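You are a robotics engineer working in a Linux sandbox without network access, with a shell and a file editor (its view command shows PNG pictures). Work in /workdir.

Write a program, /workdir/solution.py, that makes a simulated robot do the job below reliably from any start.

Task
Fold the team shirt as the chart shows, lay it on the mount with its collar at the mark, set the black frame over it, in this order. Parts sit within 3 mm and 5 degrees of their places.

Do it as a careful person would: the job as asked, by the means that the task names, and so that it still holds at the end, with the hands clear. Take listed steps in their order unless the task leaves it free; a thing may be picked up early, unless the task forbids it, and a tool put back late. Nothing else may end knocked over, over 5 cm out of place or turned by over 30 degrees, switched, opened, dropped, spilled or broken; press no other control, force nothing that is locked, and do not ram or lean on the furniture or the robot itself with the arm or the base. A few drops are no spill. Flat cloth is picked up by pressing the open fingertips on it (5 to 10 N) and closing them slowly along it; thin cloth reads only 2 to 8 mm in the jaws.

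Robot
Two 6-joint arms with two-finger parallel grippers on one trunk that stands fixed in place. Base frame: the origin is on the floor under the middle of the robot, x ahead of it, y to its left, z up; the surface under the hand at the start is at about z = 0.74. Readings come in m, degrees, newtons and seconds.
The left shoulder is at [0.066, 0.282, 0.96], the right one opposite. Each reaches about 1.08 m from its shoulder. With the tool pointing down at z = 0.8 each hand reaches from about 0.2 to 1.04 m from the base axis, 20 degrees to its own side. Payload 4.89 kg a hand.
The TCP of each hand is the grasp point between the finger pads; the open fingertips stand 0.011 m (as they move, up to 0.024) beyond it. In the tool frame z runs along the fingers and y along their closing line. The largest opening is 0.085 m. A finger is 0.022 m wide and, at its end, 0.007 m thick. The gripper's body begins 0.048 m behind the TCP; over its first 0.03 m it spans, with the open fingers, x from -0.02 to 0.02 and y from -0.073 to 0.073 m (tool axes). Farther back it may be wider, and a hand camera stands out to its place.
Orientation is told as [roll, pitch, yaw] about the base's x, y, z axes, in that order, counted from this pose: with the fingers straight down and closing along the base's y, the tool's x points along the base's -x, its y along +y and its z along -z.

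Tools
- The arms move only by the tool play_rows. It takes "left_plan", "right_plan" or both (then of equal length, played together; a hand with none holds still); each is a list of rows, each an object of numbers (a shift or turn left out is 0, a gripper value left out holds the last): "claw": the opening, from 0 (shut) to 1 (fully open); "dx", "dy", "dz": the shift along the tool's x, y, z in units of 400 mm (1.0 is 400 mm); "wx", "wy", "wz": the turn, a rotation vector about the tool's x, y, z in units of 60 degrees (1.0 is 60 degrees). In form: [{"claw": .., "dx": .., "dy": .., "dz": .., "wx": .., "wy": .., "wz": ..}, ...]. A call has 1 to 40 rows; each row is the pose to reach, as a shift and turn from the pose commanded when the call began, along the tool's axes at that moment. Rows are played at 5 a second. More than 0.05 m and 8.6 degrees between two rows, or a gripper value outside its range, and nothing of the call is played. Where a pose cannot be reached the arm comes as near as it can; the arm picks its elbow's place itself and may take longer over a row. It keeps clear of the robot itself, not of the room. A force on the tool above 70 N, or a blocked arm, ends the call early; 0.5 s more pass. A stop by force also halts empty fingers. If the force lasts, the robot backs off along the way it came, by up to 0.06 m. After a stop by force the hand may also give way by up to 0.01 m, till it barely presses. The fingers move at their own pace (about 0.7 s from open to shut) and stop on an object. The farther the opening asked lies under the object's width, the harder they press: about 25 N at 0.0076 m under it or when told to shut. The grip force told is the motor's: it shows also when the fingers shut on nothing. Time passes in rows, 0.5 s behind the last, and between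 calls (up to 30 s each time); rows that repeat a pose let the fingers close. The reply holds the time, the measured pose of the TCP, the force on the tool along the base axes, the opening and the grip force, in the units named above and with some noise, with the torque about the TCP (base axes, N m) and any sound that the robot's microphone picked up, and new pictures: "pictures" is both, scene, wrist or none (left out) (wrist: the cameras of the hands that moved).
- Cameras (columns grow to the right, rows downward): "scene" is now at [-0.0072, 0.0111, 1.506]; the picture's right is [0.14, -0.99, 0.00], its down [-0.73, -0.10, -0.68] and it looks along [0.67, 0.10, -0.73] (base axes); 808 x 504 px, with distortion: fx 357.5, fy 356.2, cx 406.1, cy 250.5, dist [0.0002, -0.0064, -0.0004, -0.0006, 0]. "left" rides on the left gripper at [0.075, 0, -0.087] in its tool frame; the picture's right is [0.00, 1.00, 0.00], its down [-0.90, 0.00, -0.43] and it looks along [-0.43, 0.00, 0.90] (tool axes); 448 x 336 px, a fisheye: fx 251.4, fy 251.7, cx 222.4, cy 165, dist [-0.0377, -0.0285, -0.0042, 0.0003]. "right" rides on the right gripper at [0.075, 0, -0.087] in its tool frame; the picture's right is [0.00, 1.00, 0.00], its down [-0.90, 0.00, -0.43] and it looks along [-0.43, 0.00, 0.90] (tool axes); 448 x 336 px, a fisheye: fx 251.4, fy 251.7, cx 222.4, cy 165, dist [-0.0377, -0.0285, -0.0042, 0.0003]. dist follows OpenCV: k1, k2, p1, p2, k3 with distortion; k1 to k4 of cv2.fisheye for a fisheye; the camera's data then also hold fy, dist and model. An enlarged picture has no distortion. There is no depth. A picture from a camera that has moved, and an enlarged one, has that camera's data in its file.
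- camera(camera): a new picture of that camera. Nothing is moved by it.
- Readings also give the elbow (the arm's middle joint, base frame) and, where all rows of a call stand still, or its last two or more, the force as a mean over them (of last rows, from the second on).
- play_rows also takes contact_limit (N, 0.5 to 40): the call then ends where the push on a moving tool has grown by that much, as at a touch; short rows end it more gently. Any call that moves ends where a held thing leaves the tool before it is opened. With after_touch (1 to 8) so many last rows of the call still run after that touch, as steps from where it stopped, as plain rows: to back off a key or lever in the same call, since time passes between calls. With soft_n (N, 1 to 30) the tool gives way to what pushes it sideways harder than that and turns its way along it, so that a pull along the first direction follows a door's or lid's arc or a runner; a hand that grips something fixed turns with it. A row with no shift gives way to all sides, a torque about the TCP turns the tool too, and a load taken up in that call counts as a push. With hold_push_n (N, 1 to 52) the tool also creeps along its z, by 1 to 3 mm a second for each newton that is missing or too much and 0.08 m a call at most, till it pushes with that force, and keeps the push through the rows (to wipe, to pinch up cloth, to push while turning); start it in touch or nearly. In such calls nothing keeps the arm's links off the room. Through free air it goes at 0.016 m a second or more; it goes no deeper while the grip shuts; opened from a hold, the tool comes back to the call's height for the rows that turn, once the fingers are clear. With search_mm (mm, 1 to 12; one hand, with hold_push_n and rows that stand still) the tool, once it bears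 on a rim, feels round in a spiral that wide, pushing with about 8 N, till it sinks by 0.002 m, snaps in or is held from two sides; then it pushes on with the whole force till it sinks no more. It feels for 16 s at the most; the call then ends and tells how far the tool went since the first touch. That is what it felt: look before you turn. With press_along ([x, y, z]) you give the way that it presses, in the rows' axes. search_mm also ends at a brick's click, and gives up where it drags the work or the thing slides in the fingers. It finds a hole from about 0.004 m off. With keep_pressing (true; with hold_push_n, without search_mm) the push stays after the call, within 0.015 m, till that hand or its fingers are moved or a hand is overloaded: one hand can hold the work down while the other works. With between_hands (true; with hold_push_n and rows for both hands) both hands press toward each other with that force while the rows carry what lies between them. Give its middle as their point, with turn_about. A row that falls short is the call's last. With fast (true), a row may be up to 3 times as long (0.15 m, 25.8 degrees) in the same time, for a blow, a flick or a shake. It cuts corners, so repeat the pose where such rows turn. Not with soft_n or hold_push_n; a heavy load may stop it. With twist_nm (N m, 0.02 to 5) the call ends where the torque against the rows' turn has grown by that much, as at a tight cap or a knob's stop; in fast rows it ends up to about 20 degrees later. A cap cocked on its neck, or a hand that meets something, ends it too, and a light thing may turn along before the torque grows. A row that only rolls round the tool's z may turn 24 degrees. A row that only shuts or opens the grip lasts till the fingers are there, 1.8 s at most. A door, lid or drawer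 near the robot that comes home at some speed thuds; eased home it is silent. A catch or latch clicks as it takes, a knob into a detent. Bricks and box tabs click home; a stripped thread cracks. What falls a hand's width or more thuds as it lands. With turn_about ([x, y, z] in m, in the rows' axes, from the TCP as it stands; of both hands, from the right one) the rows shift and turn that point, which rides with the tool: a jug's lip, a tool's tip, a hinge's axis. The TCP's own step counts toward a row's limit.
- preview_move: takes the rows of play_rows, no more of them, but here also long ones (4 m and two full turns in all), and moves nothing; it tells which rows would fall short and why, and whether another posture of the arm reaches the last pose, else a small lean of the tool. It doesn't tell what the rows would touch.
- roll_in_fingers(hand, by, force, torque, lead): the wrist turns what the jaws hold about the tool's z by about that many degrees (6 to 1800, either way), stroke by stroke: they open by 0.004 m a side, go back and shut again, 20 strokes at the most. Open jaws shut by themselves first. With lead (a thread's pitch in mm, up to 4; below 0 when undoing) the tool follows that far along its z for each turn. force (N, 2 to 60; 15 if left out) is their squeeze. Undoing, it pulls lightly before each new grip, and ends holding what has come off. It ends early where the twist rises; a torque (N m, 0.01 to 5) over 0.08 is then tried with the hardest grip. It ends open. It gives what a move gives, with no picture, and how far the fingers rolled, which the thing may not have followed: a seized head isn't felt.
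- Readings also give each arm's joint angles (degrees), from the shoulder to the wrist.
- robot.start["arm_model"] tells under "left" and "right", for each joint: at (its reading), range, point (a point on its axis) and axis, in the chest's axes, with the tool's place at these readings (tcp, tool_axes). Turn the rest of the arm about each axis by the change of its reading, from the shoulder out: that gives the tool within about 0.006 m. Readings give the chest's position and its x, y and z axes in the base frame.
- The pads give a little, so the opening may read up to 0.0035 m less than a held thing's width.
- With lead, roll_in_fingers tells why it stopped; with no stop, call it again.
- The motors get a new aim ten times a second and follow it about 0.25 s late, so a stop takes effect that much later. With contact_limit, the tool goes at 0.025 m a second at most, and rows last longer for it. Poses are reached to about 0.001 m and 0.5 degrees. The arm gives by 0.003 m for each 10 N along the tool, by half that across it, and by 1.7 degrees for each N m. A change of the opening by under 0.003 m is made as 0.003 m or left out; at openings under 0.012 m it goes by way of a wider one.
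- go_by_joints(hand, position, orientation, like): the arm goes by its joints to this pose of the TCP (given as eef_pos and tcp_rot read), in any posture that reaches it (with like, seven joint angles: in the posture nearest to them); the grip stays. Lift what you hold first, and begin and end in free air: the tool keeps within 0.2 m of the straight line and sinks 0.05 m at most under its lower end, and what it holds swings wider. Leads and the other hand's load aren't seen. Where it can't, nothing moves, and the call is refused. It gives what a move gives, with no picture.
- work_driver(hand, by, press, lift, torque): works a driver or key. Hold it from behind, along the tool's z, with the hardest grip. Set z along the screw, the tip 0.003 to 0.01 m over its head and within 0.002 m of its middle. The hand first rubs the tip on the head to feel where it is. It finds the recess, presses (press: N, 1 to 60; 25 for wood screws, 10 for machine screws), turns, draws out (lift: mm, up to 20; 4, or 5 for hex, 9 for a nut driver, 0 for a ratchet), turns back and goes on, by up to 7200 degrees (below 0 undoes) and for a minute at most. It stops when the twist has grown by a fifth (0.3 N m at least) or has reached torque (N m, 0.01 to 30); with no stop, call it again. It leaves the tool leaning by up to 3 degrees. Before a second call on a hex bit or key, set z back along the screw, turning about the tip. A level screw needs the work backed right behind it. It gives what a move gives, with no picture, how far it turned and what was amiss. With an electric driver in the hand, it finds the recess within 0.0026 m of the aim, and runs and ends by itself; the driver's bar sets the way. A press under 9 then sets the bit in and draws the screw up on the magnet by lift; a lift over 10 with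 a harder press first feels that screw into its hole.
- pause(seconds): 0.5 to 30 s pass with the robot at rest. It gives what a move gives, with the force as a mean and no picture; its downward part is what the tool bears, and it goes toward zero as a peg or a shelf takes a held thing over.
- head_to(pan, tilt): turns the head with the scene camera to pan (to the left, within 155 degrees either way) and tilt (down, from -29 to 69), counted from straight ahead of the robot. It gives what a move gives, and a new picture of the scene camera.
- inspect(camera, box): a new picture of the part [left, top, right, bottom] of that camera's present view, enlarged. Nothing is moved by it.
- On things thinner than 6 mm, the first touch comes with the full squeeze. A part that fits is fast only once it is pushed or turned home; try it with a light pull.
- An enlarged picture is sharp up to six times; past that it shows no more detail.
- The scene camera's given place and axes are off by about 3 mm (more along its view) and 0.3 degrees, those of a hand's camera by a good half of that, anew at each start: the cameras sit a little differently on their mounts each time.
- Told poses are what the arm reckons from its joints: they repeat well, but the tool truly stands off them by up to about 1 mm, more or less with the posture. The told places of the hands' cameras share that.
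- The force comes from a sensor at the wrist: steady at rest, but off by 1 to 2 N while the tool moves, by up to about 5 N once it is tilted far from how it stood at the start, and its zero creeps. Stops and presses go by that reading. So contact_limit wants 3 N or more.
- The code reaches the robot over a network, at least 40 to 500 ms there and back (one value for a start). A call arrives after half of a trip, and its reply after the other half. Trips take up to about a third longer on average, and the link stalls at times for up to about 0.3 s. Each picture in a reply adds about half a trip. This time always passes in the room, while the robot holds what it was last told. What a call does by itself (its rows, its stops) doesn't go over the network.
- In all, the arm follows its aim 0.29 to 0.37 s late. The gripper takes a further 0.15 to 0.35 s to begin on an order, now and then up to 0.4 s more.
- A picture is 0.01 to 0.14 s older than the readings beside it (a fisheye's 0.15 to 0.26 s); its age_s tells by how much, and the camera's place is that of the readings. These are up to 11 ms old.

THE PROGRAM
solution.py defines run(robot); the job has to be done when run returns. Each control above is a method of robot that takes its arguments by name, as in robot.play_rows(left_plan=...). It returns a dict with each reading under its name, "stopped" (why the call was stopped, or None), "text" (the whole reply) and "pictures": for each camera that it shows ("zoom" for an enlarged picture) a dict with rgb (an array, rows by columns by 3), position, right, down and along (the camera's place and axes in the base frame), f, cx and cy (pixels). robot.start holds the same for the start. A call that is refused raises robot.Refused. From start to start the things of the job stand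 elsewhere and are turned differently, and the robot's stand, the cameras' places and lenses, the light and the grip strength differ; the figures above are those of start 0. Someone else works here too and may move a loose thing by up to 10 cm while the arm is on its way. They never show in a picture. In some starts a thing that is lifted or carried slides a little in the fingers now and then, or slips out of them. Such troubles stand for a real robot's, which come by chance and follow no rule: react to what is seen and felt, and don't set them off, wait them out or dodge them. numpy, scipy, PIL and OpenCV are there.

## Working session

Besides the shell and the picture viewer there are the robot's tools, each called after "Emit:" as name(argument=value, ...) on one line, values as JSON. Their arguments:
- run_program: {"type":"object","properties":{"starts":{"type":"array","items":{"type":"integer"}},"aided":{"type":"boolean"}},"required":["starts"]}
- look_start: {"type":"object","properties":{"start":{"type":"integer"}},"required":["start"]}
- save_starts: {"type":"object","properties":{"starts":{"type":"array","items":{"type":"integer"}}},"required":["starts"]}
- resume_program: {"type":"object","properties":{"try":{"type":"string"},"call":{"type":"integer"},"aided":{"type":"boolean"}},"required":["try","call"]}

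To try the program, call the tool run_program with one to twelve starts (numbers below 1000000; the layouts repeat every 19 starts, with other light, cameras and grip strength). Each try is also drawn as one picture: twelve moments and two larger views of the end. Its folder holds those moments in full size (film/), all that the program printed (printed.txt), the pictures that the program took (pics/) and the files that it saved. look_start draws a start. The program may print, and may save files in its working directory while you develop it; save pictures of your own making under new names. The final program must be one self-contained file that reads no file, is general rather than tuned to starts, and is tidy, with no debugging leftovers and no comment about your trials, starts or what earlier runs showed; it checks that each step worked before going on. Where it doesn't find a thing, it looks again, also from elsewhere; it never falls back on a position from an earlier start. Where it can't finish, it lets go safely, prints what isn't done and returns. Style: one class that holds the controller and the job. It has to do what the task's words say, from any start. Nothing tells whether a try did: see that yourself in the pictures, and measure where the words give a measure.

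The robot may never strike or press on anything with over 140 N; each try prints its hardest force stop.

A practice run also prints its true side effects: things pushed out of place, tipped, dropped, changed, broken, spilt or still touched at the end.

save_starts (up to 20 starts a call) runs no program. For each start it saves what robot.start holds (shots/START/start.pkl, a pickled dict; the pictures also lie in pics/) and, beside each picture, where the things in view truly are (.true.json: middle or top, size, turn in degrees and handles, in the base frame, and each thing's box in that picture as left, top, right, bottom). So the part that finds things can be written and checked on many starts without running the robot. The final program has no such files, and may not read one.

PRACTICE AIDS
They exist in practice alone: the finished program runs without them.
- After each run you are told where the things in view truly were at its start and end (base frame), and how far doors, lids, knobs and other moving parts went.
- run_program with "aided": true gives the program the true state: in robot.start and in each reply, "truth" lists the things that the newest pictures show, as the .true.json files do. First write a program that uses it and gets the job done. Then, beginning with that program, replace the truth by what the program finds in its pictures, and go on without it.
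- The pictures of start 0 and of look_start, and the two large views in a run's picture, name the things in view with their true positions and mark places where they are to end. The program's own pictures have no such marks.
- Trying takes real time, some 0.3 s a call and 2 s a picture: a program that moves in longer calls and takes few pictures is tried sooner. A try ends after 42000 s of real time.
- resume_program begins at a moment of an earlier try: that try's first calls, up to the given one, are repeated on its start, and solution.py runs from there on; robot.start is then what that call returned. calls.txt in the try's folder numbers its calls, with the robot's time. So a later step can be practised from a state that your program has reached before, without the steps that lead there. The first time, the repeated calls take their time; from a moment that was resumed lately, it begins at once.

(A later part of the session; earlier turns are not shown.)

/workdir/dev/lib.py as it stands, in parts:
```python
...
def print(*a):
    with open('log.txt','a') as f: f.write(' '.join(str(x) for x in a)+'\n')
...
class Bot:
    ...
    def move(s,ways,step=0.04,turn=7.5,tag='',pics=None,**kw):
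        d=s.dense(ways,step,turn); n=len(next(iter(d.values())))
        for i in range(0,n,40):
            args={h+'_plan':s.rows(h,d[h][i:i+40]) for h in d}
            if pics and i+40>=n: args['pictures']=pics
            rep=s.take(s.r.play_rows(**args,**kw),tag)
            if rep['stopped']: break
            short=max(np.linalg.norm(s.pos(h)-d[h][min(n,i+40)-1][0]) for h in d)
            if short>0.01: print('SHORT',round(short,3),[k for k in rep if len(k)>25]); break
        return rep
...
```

```bash
cd /workdir && find runs -name pics | head; for s in 76; do grep -v TRUTH runs/012_start$s/log.txt | sed -n '26,175p' | grep -v 'travel<park' | sed 's/wall=[0-9]* //; s/play_rows //; s/ODD.*\] |/|/; s/STOP stopped in \(row [0-9]*\)[^|]*/STOP \1 /' | cut -c1-215; done
```

```text
runs/003_start0/pics
runs/002_start1/pics
runs/004_start0/pics
#23 inspect zoom<look_at_cloth<find_back t=None wall=464
#25 travel<pinch<take t=64.0 | r [0.5702,0.2051,0.8174] r[-0.4,-0.1,10.3] F[0.3,0.1,-0.1] w0.0284 g0.0
#26 grip<pinch<take t=65.0 | r [0.5704,0.205,0.817] r[-0.4,-0.1,10.3] F[0.4,0.5,-0.1] w0.0284 g0.0
#27 pinch<take<fold_side t=66.4 | r [0.567,0.2002,0.7721] r[0.1,-0.2,10.3] F[0.3,-0.1,0.3] w0.0284 g0.1
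#28 grip<pinch<take t=69.0 | r [0.5674,0.2002,0.7677] r[0.1,-0.1,10.3] F[1.2,-0.6,6.2] w0.0024 g27.1
#29 carry<fold_side<fold_sides t=70.8 | r [0.5625,0.1317,0.8256] r[-0.1,0.0,-0.7] F[0.2,0.4,-0.3] w0.0024 g26.9
#31 travel<pinch<take t=77.3 | l [0.9159,0.1444,0.819] r[0.0,0.1,-3.0] F[0.0,0.4,0.2] w0.028 g0.1
#32 grip<pinch<take t=78.4 | l [0.9159,0.1446,0.8191] r[0.0,0.0,-3.0] F[0.2,0.3,0.4] w0.028 g0.0
#33 pinch<take<fold_side t=79.7 | l [0.9046,0.1433,0.7726] r[0.0,0.0,-2.5] F[0.2,0.4,0.2] w0.028 g0.1
#34 grip<pinch<take t=82.1 | l [0.9049,0.1421,0.7658] r[-0.3,-0.1,-2.5] F[0.2,-1.3,7.9] w0.0024 g26.5
#35 carry<fold_side<fold_sides t=84.3 | l [0.9012,0.0484,0.7748] r[0.2,-7.9,-2.9] F[-0.2,0.5,1.2] w0.0024 g26.8 | r [0.5578,0.0175,0.7788] r[0.2,0.3,-15.7] F[-0.2,0.0,0.4] w0.0024 g26.6
#36 grip<let_go<fold_side t=86.0 | l [0.9011,0.0486,0.7737] r[0.1,-7.9,-2.9] F[0.6,0.1,0.5] w0.0276 g0.1 | r [0.5578,0.0175,0.7788] r[0.3,0.3,-15.7] F[-0.1,-0.2,0.1] w0.0284 g0.1
#37 let_go<fold_side<fold_sides t=87.6 | l [0.9004,0.0283,0.8137] r[0.1,-7.9,-2.9] F[0.2,0.0,-0.5] w0.0276 g0.0 | r [0.5571,-0.0026,0.8183] r[0.3,0.3,-15.7] F[0.5,0.0,0.1] w0.0284 g0.0
#39 head_to views<look_at_cloth<fold_sides t=93.6 wall=948
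#40 inspect zoom<look_at_cloth<fold_sides t=None wall=949
#42 travel<pinch<take t=101.1 | l [0.5777,-0.2395,0.8188] r[-0.1,0.2,-16.6] F[0.1,0.3,0.1] w0.0276 g0.1
#43 grip<pinch<take t=102.2 | l [0.5778,-0.2392,0.8189] r[-0.2,0.2,-16.6] F[-0.1,-0.1,-0.1] w0.0276 g0.1
#44 pinch<take<fold_side t=103.5 | l [0.5719,-0.22,0.7724] r[-0.2,0.2,-16.6] F[-0.1,0.2,0.3] w0.0276 g0.1
#45 grip<pinch<take t=107.6 | l [0.5721,-0.2194,0.7659] r[0.2,-0.3,-16.7] F[0.7,1.3,6.0] w0.0028 g26.4
#46 carry<fold_side<fold_sides t=109.4 | l [0.5786,-0.1097,0.8279] r[0.0,0.6,-5.8] F[0.3,0.1,-0.2] w0.0028 g26.3
#48 travel<pinch<take t=115.3 | r [0.9037,-0.1523,0.8187] r[0.1,0.2,-3.7] F[0.2,-0.7,0.3] w0.0284 g0.0
#49 grip<pinch<take t=116.3 | r [0.9037,-0.1526,0.8189] r[0.1,0.2,-3.7] F[0.2,-0.5,0.4] w0.0284 g0.0
#50 pinch<take<fold_side t=117.6 | r [0.8955,-0.1431,0.7728] r[0.1,0.2,-3.7] F[0.2,-0.3,0.0] w0.0284 g0.1
#51 grip<pinch<take t=121.7 | r [0.8961,-0.1429,0.7658] r[0.3,0.1,-3.6] F[-1.1,-0.3,7.7] w0.0028 g26.5
#52 carry<fold_side<fold_sides t=123.9 | l [0.5909,0.0767,0.7879] r[-0.3,-0.2,9.2] F[0.7,-0.3,0.3] w0.0028 g26.6 | r [0.9021,-0.057,0.7744] r[-0.1,-4.1,-3.7] F[0.8,-0.3,1.1] w0.0028 g27.2
#53 grip<let_go<fold_side t=125.5 | l [0.5908,0.0767,0.7879] r[-0.3,-0.2,9.2] F[0.3,0.0,0.4] w0.028 g0.0 | r [0.9021,-0.0572,0.7743] r[-0.1,-4.0,-3.7] F[0.5,-0.4,0.2] w0.028 g0.1
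#54 let_go<fold_side<fold_sides t=127.4 | l [0.5926,0.0967,0.8276] r[-0.4,-0.2,9.2] F[0.2,-0.3,-0.6] w0.028 g0.0 | r [0.9033,-0.0371,0.8144] r[-0.1,-4.1,-3.7] F[0.2,-0.2,-0.2] w0.028 g0.0
#56 head_to views<look_at_cloth<fold_sides t=133.3 wall=1620
#57 inspect zoom<look_at_cloth<fold_sides t=None wall=1621
#59 travel<pinch<take t=142.8 | l [0.9185,0.0614,0.8213] r[0.0,-15.9,-94.4] F[-0.3,0.1,-0.2] w0.028 g0.1 | r [0.9231,-0.0864,0.8176] r[0.1,-7.7,85.7] F[-0.2,0.6,-0.5] w0.028 g0.0
#60 grip<pinch<take t=143.8 | l [0.9184,0.0616,0.8214] r[0.0,-15.8,-94.4] F[0.0,0.0,0.3] w0.028 g0.0 | r [0.9231,-0.0863,0.8179] r[0.0,-7.8,85.7] F[-0.3,-0.2,0.2] w0.028 g0.0
#61 pinch<take<fold_hem t=145.1 | l [0.9075,0.0629,0.7758] r[0.0,-15.9,-94.4] F[-0.1,0.2,0.1] w0.028 g0.0 | r [0.9016,-0.0734,0.7749] r[0.1,-7.7,85.6] F[0.3,0.0,0.6] w0.0276 g0.1
#62 grip<pinch<take t=147.8 | l [0.9078,0.0623,0.7692] r[0.1,-16.3,-94.0] F[-1.2,0.4,7.1] w0.0024 g26.5 | r [0.9019,-0.0735,0.7683] r[-0.1,-7.8,85.7] F[-1.8,0.3,7.5] w0.0028 g26.6
#63 carry<fold_hem<dev t=151.6 | l [0.5007,0.0981,0.7824] r[0.1,0.2,-94.5] F[0.8,-0.3,0.5] w0.0024 g26.2 | r [0.494,-0.0448,0.7831] r[-0.1,-0.4,85.6] F[-0.2,0.7,0.5] w0.0028 g27.0
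#64 grip<let_go<fold_hem t=153.0 | l [0.5005,0.0981,0.7824] r[0.0,0.2,-94.5] F[0.6,0.2,0.8] w0.0284 g0.1 | r [0.4939,-0.0448,0.7828] r[0.0,-0.3,85.6] F[-0.4,0.0,-0.1] w0.028 g0.1
#65 let_go<fold_hem<dev t=154.7 | l [0.4805,0.0992,0.8229] r[0.1,0.2,-94.5] F[0.4,-0.3,-0.3] w0.0284 g0.0 | r [0.4744,-0.0442,0.8222] r[0.0,-0.4,85.6] F[-0.2,0.0,-0.4] w0.028 g0.1
#67 head_to views<look_at_cloth<fold_hem t=160.1 wall=1859
#68 inspect zoom<look_at_cloth<fold_hem t=None wall=1861
#70 head_to views<look_for<bring_mount_in_reach t=163.1 wall=1863
   BOX mount radial [ 0.667  -0.4212 -2.6715] 0.85
#72 head_to views<look_for<locate t=166.8 wall=1867
   BOX mount radial [ 0.6672 -0.4212 -2.6776] 0.86
#73 travel<measure<locate t=171.7 | r [0.667,-0.4199,1.0355] r[0.2,-0.2,-89.9] F[0.0,-0.1,-0.1] w0.028 g0.1
#74 grip<measure<locate t=173.7 | r [0.667,-0.4202,1.0354] r[0.2,-0.2,-89.9] F[0.4,-0.1,-0.1] w0.0852 g0.2
   BOX mount fisheye [ 0.6551 -0.4151 -2.7899] 1.0
#75 travel<measure<locate t=180.3 | r [0.655,-0.4155,1.036] r[0.1,0.0,90.0] F[0.0,-0.3,-0.5] w0.0852 g0.0
#76 grip<measure<locate t=181.3 | r [0.655,-0.4155,1.036] r[0.1,0.0,89.9] F[0.1,-0.2,0.0] w0.0852 g0.0
   BOX mount fisheye [ 0.6573 -0.4126 -2.8167] 1.0
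#78 travel<pinch<turn_onto_mount t=189.4 | r [0.7145,0.0206,0.8195] r[0.1,0.0,91.7] F[0.1,-0.1,0.2] w0.0464 g0.2
#79 grip<pinch<turn_onto_mount t=190.5 | r [0.7146,0.0203,0.8196] r[0.0,0.0,91.7] F[0.3,-0.2,0.0] w0.0464 g0.1
#80 pinch<turn_onto_mount<dev t=191.9 | r [0.6697,0.0186,0.7783] r[0.0,0.0,91.7] F[0.1,-0.5,0.3] w0.0464 g0.1
#81 grip<pinch<turn_onto_mount t=195.6 | r [0.6703,0.0193,0.7723] r[0.3,-0.2,91.9] F[-1.5,-1.4,6.9] w0.008 g17.7
#82 carry<turn_onto_mount<dev t=202.3 | r [0.558,-0.4094,0.7887] r[-1.0,0.1,87.3] F[2.9,-0.2,9.0] w0.0072 g14.8
#83 grip<let_go<turn_onto_mount t=205.0 | r [0.5576,-0.4094,0.7896] r[-1.4,0.2,87.3] F[-0.4,0.0,0.6] w0.028 g0.0
#84 let_go<turn_onto_mount<dev t=206.7 | r [0.5381,-0.4086,0.8252] r[-0.5,0.2,87.3] F[0.2,0.0,-0.2] w0.028 g0.1
mount [ 0.6562 -0.4138 -2.8033]
#86 head_to views<look_at_cloth<dev t=211.8 wall=2288
#87 inspect zoom<look_at_cloth<dev t=None wall=2289
#89 head_to views<look_for<locate t=214.8 wall=2291
   BOX frame radial [  0.7474   0.4914 -71.9465] 0.93
#90 travel<measure<locate t=220.5 | l [0.7473,0.492,1.0998] r[0.2,-0.2,90.2] F[-0.5,0.3,0.0] w0.0284 g0.1
#91 grip<measure<locate t=222.4 | l [0.7472,0.492,1.0998] r[0.1,-0.2,90.2] F[-0.2,0.4,-0.1] w0.0848 g0.1
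   BOX frame fisheye [  0.7358   0.5033 -71.9263] 0.65
#92 travel<measure<locate t=228.9 | l [0.7365,0.5032,1.0993] r[-0.1,-0.3,-90.3] F[0.0,0.3,-0.3] w0.0848 g0.1
#93 grip<measure<locate t=230.0 | l [0.7365,0.5032,1.0993] r[-0.1,-0.3,-90.3] F[0.5,0.1,-0.3] w0.0848 g0.1
   BOX frame fisheye [  0.7434   0.499  -71.8288] 0.77
#95 head_to views<look_for<set_frame t=235.1 wall=2308
   BOX mount radial [ 0.6656 -0.421  -2.6374] 0.83
#96 travel<clasp<drag_frame t=240.2 | l [0.7132,0.347,0.8691] r[0.1,0.2,18.2] F[0.1,0.2,0.3] w0.0448 g0.0
#97 clasp<drag_frame<set_frame t=242.5 | l [0.7133,0.3457,0.8314] r[0.1,0.1,18.2] F[0.2,0.4,0.4] w0.0448 g0.1
#98 grip<clasp<drag_frame t=244.7 | l [0.7133,0.3455,0.8314] r[0.0,0.1,17.8] F[0.4,-1.5,0.1] w0.0132 g26.8
#99 drag_frame<set_frame<dev t=249.6 | l [0.6367,-0.1362,0.8284] r[0.3,-0.1,18.5] F[0.6,1.9,-0.3] w0.0128 g26.7
#100 grip<unclasp<drag_frame t=251.2 | l [0.6367,-0.1365,0.8294] r[0.3,-0.1,18.5] F[0.2,0.5,-0.6] w0.0448 g0.2
#101 unclasp<drag_frame<set_frame t=252.4 | l [0.6365,-0.1363,0.8794] r[0.3,-0.1,18.5] F[0.2,0.3,-0.4] w0.0448 g0.1
#103 head_to views<look_for<locate t=258.3 wall=2327
   BOX mount radial [ 0.6657 -0.4209 -2.7188] 0.81
#104 travel<measure<locate t=263.3 | r [0.6665,-0.4206,1.0359] r[0.0,0.0,-90.1] F[-0.2,-0.1,0.2] w0.028 g0.0
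#105 grip<measure<locate t=265.1 | r [0.6665,-0.4206,1.0359] r[0.0,0.0,-90.1] F[-0.2,-0.2,0.2] w0.0852 g0.1
   BOX mount fisheye [ 0.654  -0.4151 -2.9077] 0.82
#106 travel<measure<locate t=271.7 | r [0.6537,-0.4159,1.0363] r[0.1,-0.1,90.1] F[-0.4,0.0,0.5] w0.0852 g0.1
#107 grip<measure<locate t=272.7 | r [0.6537,-0.4159,1.0364] r[0.1,-0.1,90.1] F[-0.4,0.0,0.1] w0.0852 g0.1
   BOX mount fisheye [ 0.6557 -0.4127 -2.8511] 0.82
#109 head_to views<look_for<locate t=277.9 wall=2342
   BOX frame radial [  0.6709   0.0151 -71.3964] 0.9
#110 travel<measure<locate t=283.5 | r [0.6698,0.0153,1.0996] r[0.0,-0.1,-89.9] F[0.2,-0.1,-0.2] w0.0852 g0.1
#111 grip<measure<locate t=284.5 | r [0.6696,0.0154,1.0996] r[0.0,0.0,-89.9] F[0.0,0.2,-0.1] w0.0852 g0.0
   BOX frame fisheye [  0.6626   0.019  -71.4035] 0.85
#112 travel<measure<locate t=291.1 | r [0.6626,0.019,1.1004] r[-0.1,0.0,90.1] F[-0.3,-0.2,-0.4] w0.0852 g0.0
#113 grip<measure<locate t=292.2 | r [0.6626,0.0191,1.1004] r[-0.1,0.0,90.1] F[-0.9,-0.7,-0.4] w0.0852 g0.1
   BOX frame fisheye [  0.664    0.0206 -71.4723] 0.86
#114 travel<clasp<carry_frame t=296.6 | l [0.6758,0.1722,0.8706] r[0.0,0.2,18.7] F[0.4,0.1,-0.2] w0.0448 g0.1 | r [0.6513,-0.1323,0.8709] r[-0.1,0.0,18.3] F[-0.6,-0.1,0.1] w0.0452 g0.1
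#115 clasp<carry_frame<set_frame t=299.0 | l [0.6762,0.1721,0.8302] r[-0.1,0.1,18.7] F[0.5,0.6,0.3] w0.0448 g0.1 | r [0.6508,-0.1325,0.8318] r[-0.1,0.0,18.8] F[-1.2,0.3,0.2] w0.0452 g0.1
#116 grip<clasp<carry_frame t=301.2 | l [0.6764,0.1711,0.831] r[-0.1,0.1,18.7] F[-0.4,-2.3,0.4] w0.0128 g26.5 | r [0.6508,-0.1321,0.8318] r[0.0,0.0,18.7] F[-0.9,2.4,0.4] w0.0128 g26.7
#117 carry<carry_frame<set_frame t=309.7 | l [0.5176,-0.3461,0.8925] r[-0.3,-0.4,87.1] F[5.5,-1.8,-2.2] w0.0128 g26.8 | r [0.7904,-0.4812,0.8934] r[0.1,-0.1,87.2] F[-5.5,2.3,-2.9] w0.0128 g27.2
#118 carry<carry_frame<set_frame t=311.1 | l [0.5182,-0.3469,0.8531] r[-0.1,0.0,87.3] F[7.2,-2.5,-3.0] w0.0128 g26.8 | r [0.7916,-0.4807,0.8536] r[0.2,0.0,87.4] F[-7.2,2.3,-2.2] w0.0128 g26.5
#119 carry_frame<set_frame<dev t=313.0 STOP row 5 | l [0.5188,-0.347,0.8392] r[-0.2,0.0,87.3] F[4.7,-2.3,-3.0] w0.0128 g26.6 | r [0.7921,-0.4814,0.8398] r[0.2,-0.1,87.2] F[-5.1,3.4,0.7] w0.0128 g26.7
#120 grip<unclasp<carry_frame t=316.1 | l [0.519,-0.3472,0.8387] r[-0.2,0.1,87.2] F[0.1,0.2,0.1] w0.0448 g0.1 | r [0.792,-0.4819,0.8397] r[0.1,-0.1,87.2] F[-0.2,0.0,0.6] w0.0448 g0.1
#121 unclasp<carry_frame<set_frame t=317.3 | l [0.5166,-0.3473,0.8894] r[0.2,0.1,86.7] F[0.2,0.6,-0.4] w0.0448 g0.1 | r [0.7927,-0.481,0.8901] r[-0.4,-0.1,86.7] F[-0.5,0.0,0.0] w0.0448 g0.1
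mount [ 0.6549 -0.4139 -2.8794]
#123 head_to views<look_at_cloth<dev t=323.9 wall=2559
#124 head_to views<look_at_cloth<dev t=325.4 wall=2561
#125 head_to views<look_at_cloth<dev t=327.2 wall=2563
Traceback (most recent call last):
  File "solution.py", line 818, in run
    try: dev(robot)
         ~~~^^^^^^^
  File "solution.py", line 838, in dev
    j.look_at_cloth(.022)
    ~~~~~~~~~~~~~~~^^^^^^
  File "solution.py", line 476, in look_at_cloth
    raise RuntimeError("the shirt is not to be seen")
RuntimeError: the shirt is not to be seen
```

View /workdir/runs/012_start76/film.png

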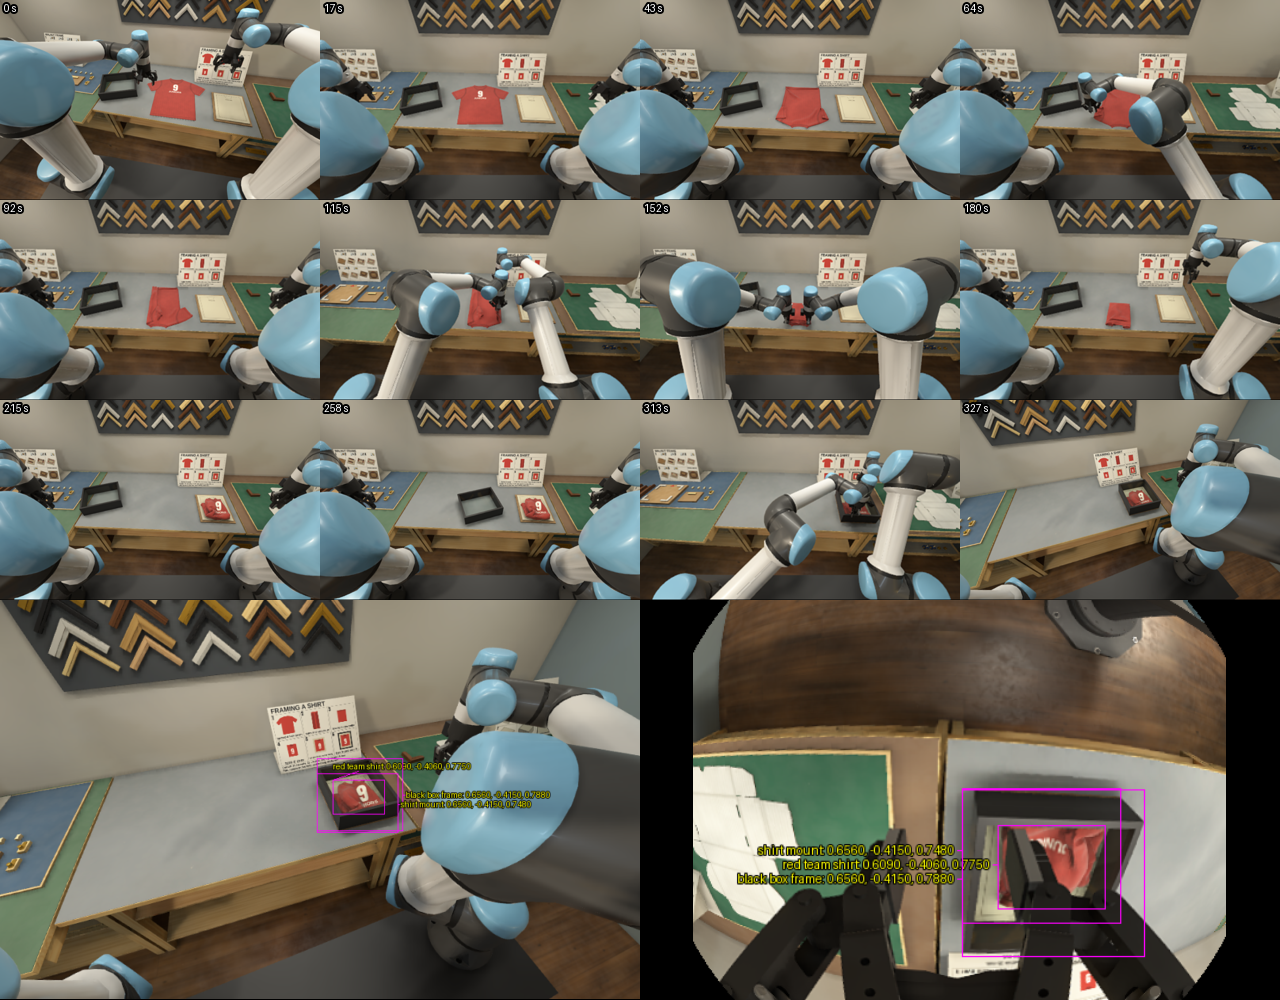

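```bash
cd /workdir && cat > dev/tr.py <<'E'
# tr.py RUN idx... : truth of the shirt at zoom idx, in the frame hem-middle -> neck
import sys,glob,numpy as np,re
for d in sorted(glob.glob(f'/workdir/runs/{int(sys.argv[1]):03d}_*'),key=lambda d:int(re.findall(r'start(\d+)',d)[0])):
    T=[eval(l.split('TRUTH')[1]) for l in open(d+'/log.txt') if 'TRUTH' in l]; out=d.split('start')[1]
    for i in map(int,sys.argv[2:]):
        if i>=len(T): continue
        t=T[i]; c=np.array(t['own_corners']); n=np.array(t['neck']); h=(c[0]+c[1])/2; U=(n-h)[:2]; U/=np.linalg.norm(U); V=np.array([-U[1],U[0]])
        out+=f" | [{i}] top {t['top_z']-.74:.3f} open {t['lies_open']} L {np.linalg.norm((n-h)[:2]):.3f} "+' '.join(f'({(p-h)[:2]@U*1000:.0f},{(p-h)[:2]@V*1000:.0f},{(p[2]-.74)*1000:.0f})' for p in c[[0,2,3]])
    print(out)
E
python3 dev/tr.py 12 1 2; python3 dev/tr.py 12 4 5 | cut -c1-110;  for s in 69 79 95 96; do echo $s; grep -E 'BOX' runs/012_start$s/log.txt | tail -n +7 | tr -s ' ' | sed 's/ BOX //' | tr '\n' ';'; grep TRUTH runs/012_start$s/log.txt | tail -1 | cut -c1-70; done; python3 - <<'E'
import cv2,numpy as np
r=[cv2.imread(f'/workdir/runs/012_start{s}/film.png')[600:1000] for s in (69,95,80)]
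cv2.imwrite('/tmp/m.png',np.vstack(r))
E
```

```text
57 | [1] top 0.026 open 0.99 L 0.430 (-0,-161,11) (343,180,23) (348,-178,22) | [2] top 0.019 open 1.0 L 0.430 (-0,-161,11) (337,246,10) (339,-243,13)
62 | [1] top 0.028 open 0.99 L 0.428 (-0,-160,14) (341,181,23) (348,-179,23) | [2] top 0.016 open 1.0 L 0.428 (-0,-160,14) (334,247,9) (338,-246,10)
68 | [1] top 0.029 open 0.97 L 0.410 (-2,-157,17) (340,176,22) (341,-178,23) | [2] top 0.017 open 1.0 L 0.410 (-2,-157,17) (329,246,10) (327,-248,8)
69 | [1] top 0.027 open 0.98 L 0.412 (-6,-158,12) (343,177,21) (341,-178,23) | [2] top 0.017 open 1.0 L 0.412 (-6,-158,12) (337,246,8) (331,-247,8)
76 | [1] top 0.022 open 0.96 L 0.420 (1,-156,20) (350,174,21) (355,-117,11) | [2] top 0.027 open 1.0 L 0.420 (1,-156,20) (331,246,8) (332,-158,24)
79 | [1] top 0.026 open 0.99 L 0.426 (-7,-160,5) (342,182,23) (344,-180,23) | [2] top 0.017 open 1.0 L 0.427 (-7,-160,5) (340,248,9) (335,-248,6)
80 | [1] top 0.027 open 0.99 L 0.421 (-10,-158,12) (336,181,23) (342,-179,24) | [2] top 0.017 open 1.0 L 0.421 (-9,-158,12) (334,247,10) (328,-247,7)
91 | [1] top 0.028 open 0.96 L 0.409 (-8,-154,12) (344,178,21) (341,-178,22) | [2] top 0.017 open 1.0 L 0.409 (-8,-154,12) (335,247,5) (329,-247,9)
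95 | [1] top 0.022 open 0.93 L 0.422 (4,-159,17) (354,173,20) (358,-119,9) | [2] top 0.023 open 0.97 L 0.422 (4,-159,17) (335,246,8) (361,-151,12)
96 | [1] top 0.028 open 0.99 L 0.430 (2,-163,12) (349,179,22) (349,-179,24) | [2] top 0.015 open 1.0 L 0.430 (2,-163,12) (341,246,8) (335,-247,8)
102 | [1] top 0.027 open 0.98 L 0.424 (-8,-156,14) (342,178,22) (341,-178,22) | [2] top 0.022 open 1.0 L 0.424 (-8,-156,14) (334,248,7) (333,-247,7)
113 | [1] top 0.026 open 0.99 L 0.430 (2,-164,12) (348,179,22) (348,-179,22) | [2] top 0.013 open 1.0 L 0.430 (2,-164,12) (341,248,6) (340,-249,5)
57 | [4] top 0.034 open 0.5 L 0.427 (-7,-18,16) (342,-17,22) (336,45,26)
62 | [4] top 0.035 open 0.48 L 0.427 (1,-15,19) (328,-24,33) (334,70,21) | [5] top 0.037 open 0.26 L 0.042 (33
68
69 | [4] top 0.035 open 0.48 L 0.411 (-10,-17,19) (333,-39,28) (315,29,20) | [5] top 0.036 open 0.26 L 0.013 (
76 | [4] top 0.043 open 0.48 L 0.428 (6,-27,12) (326,-64,22) (345,-15,27) | [5] top 0.039 open 0.25 L 0.019 (-
79 | [4] top 0.023 open 0.49 L 0.428 (-2,-22,13) (341,-42,22) (323,77,18) | [5] top 0.040 open 0.26 L 0.036 (2
80 | [4] top 0.027 open 0.49 L 0.424 (-2,-22,15) (331,-41,21) (321,51,12) | [5] top 0.033 open 0.26 L 0.040 (2
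91 | [4] top 0.027 open 0.48 L 0.415 (-2,-18,18) (340,-44,25) (330,59,13) | [5] top 0.023 open 0.48 L 0.410 (-
95 | [4] top 0.032 open 0.5 L 0.420 (5,-23,12) (320,-65,18) (350,-0,5) | [5] top 0.040 open 0.26 L 0.036 (15,1
96 | [4] top 0.027 open 0.5 L 0.422 (-2,-22,10) (325,-57,19) (318,65,16) | [5] top 0.039 open 0.28 L 0.042 (60
102 | [4] top 0.031 open 0.5 L 0.423 (-8,-19,11) (333,-53,22) (315,40,17) | [5] top 0.039 open 0.25 L 0.028 (2
113
69
frame radial [ 0.8223 0.4657 40.3799] 0.77;frame fisheye [ 0.8214 0.4733 40.3818] 0.77;frame fisheye [ 0.8229 0.4747 40.3414] 0.77;mount radial [ 0.8117 -0.4406 2.7201] 0.75;mount radial [ 0.8116 -0.4407 2.7222] 0.75;mount fisheye [ 0.806 -0.4289 3.1256] 0.89;mount fisheye [ 0.8049 -0.4294 3.0327] 0.82;frame radial [ 0.762 0.0132 40.1423] 1.0;frame fisheye [ 0.7592 0.0219 40.4212] 0.44;frame radial [ 0.762 0.0132 40.1435] 1.0;frame fisheye [ 0.7593 0.0217 40.4743] 0.43;frame radial [ 0.762 0.0132 40.1454] 1.0;frame fisheye [ 0.7593 0.0217 40.4715] 0.46;   TRUTH {'centre':[0.786,-0.424,0.775],'top_z':0.804,'own_corners':[[
79
frame radial [ 0.6929 0.4401 -6.4807] 0.93;frame fisheye [ 0.6954 0.4365 -6.4429] 0.97;frame fisheye [ 0.7001 0.4451 -6.3734] 1.0;mount radial [ 0.6426 -0.4319 -93.4476] 0.71;mount radial [ 0.6426 -0.432 -93.482 ] 0.71;mount fisheye [ 0.6466 -0.4324 -93.4968] 0.7;mount fisheye [ 0.6485 -0.4335 -93.3341] 0.51;frame radial [ 0.6228 0.0201 -6.0696] 0.93;frame fisheye [ 0.6262 0.0217 -6.1316] 0.99;frame fisheye [ 0.6283 0.0175 -6.4221] 0.99;   TRUTH {'centre':[0.582,-0.402,0.773],'top_z':0.811,'own_corners':[[
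95
frame radial [ 0.7342 0.4908 -72.1168] 0.9;frame fisheye [ 0.7399 0.5055 -72.1513] 0.72;frame fisheye [ 0.7358 0.509 -72.1666] 0.7;mount radial [ 0.6631 -0.44 -92.9555] 0.75;mount radial [ 0.6632 -0.44 -92.938 ] 0.78;mount fisheye [ 0.6723 -0.4455 -92.9055] 0.52;mount fisheye [ 0.6753 -0.4487 -92.7338] 0.48;mount radial [ 0.6629 -0.4401 -92.9208] 0.76;mount fisheye [ 0.672 -0.4444 -92.8792] 0.52;mount fisheye [ 0.6751 -0.4487 -92.8114] 0.49;mount radial [ 0.6631 -0.44 -92.8717] 0.77;mount fisheye [ 0.6718 -0.4433 -93.0865] 0.65;mount fisheye [ 0.675 -0.4484 -92.8132] 0.49;   TRUTH {'centre':[0.62,-0.407,0.773],'top_z':0.799,'own_corners':[[0
96
frame radial [ 0.779 0.4179 -78.8218] 0.97;frame fisheye [ 0.7721 0.4208 -79.1994] 0.67;frame fisheye [ 0.7741 0.4263 -79.3047] 0.8;mount radial [ 0.5757 -0.5038 -95.0103] 0.6;mount radial [ 0.778 0.0397 -78.7608] 0.63;mount fisheye [ 0.7774 0.0308 -84.5216] 0.19;mount radial [ 0.778 0.0398 -78.7778] 0.62;mount fisheye [ 0.7819 0.039 -79.7776] 0.22;mount radial [ 0.778 0.0398 -78.7887] 0.62;mount fisheye [ 0.7845 0.0315 -78.7952] 0.2;   TRUTH {'centre':[0.671,-0.505,0.772],'top_z':0.807,'own_corners':[[
```

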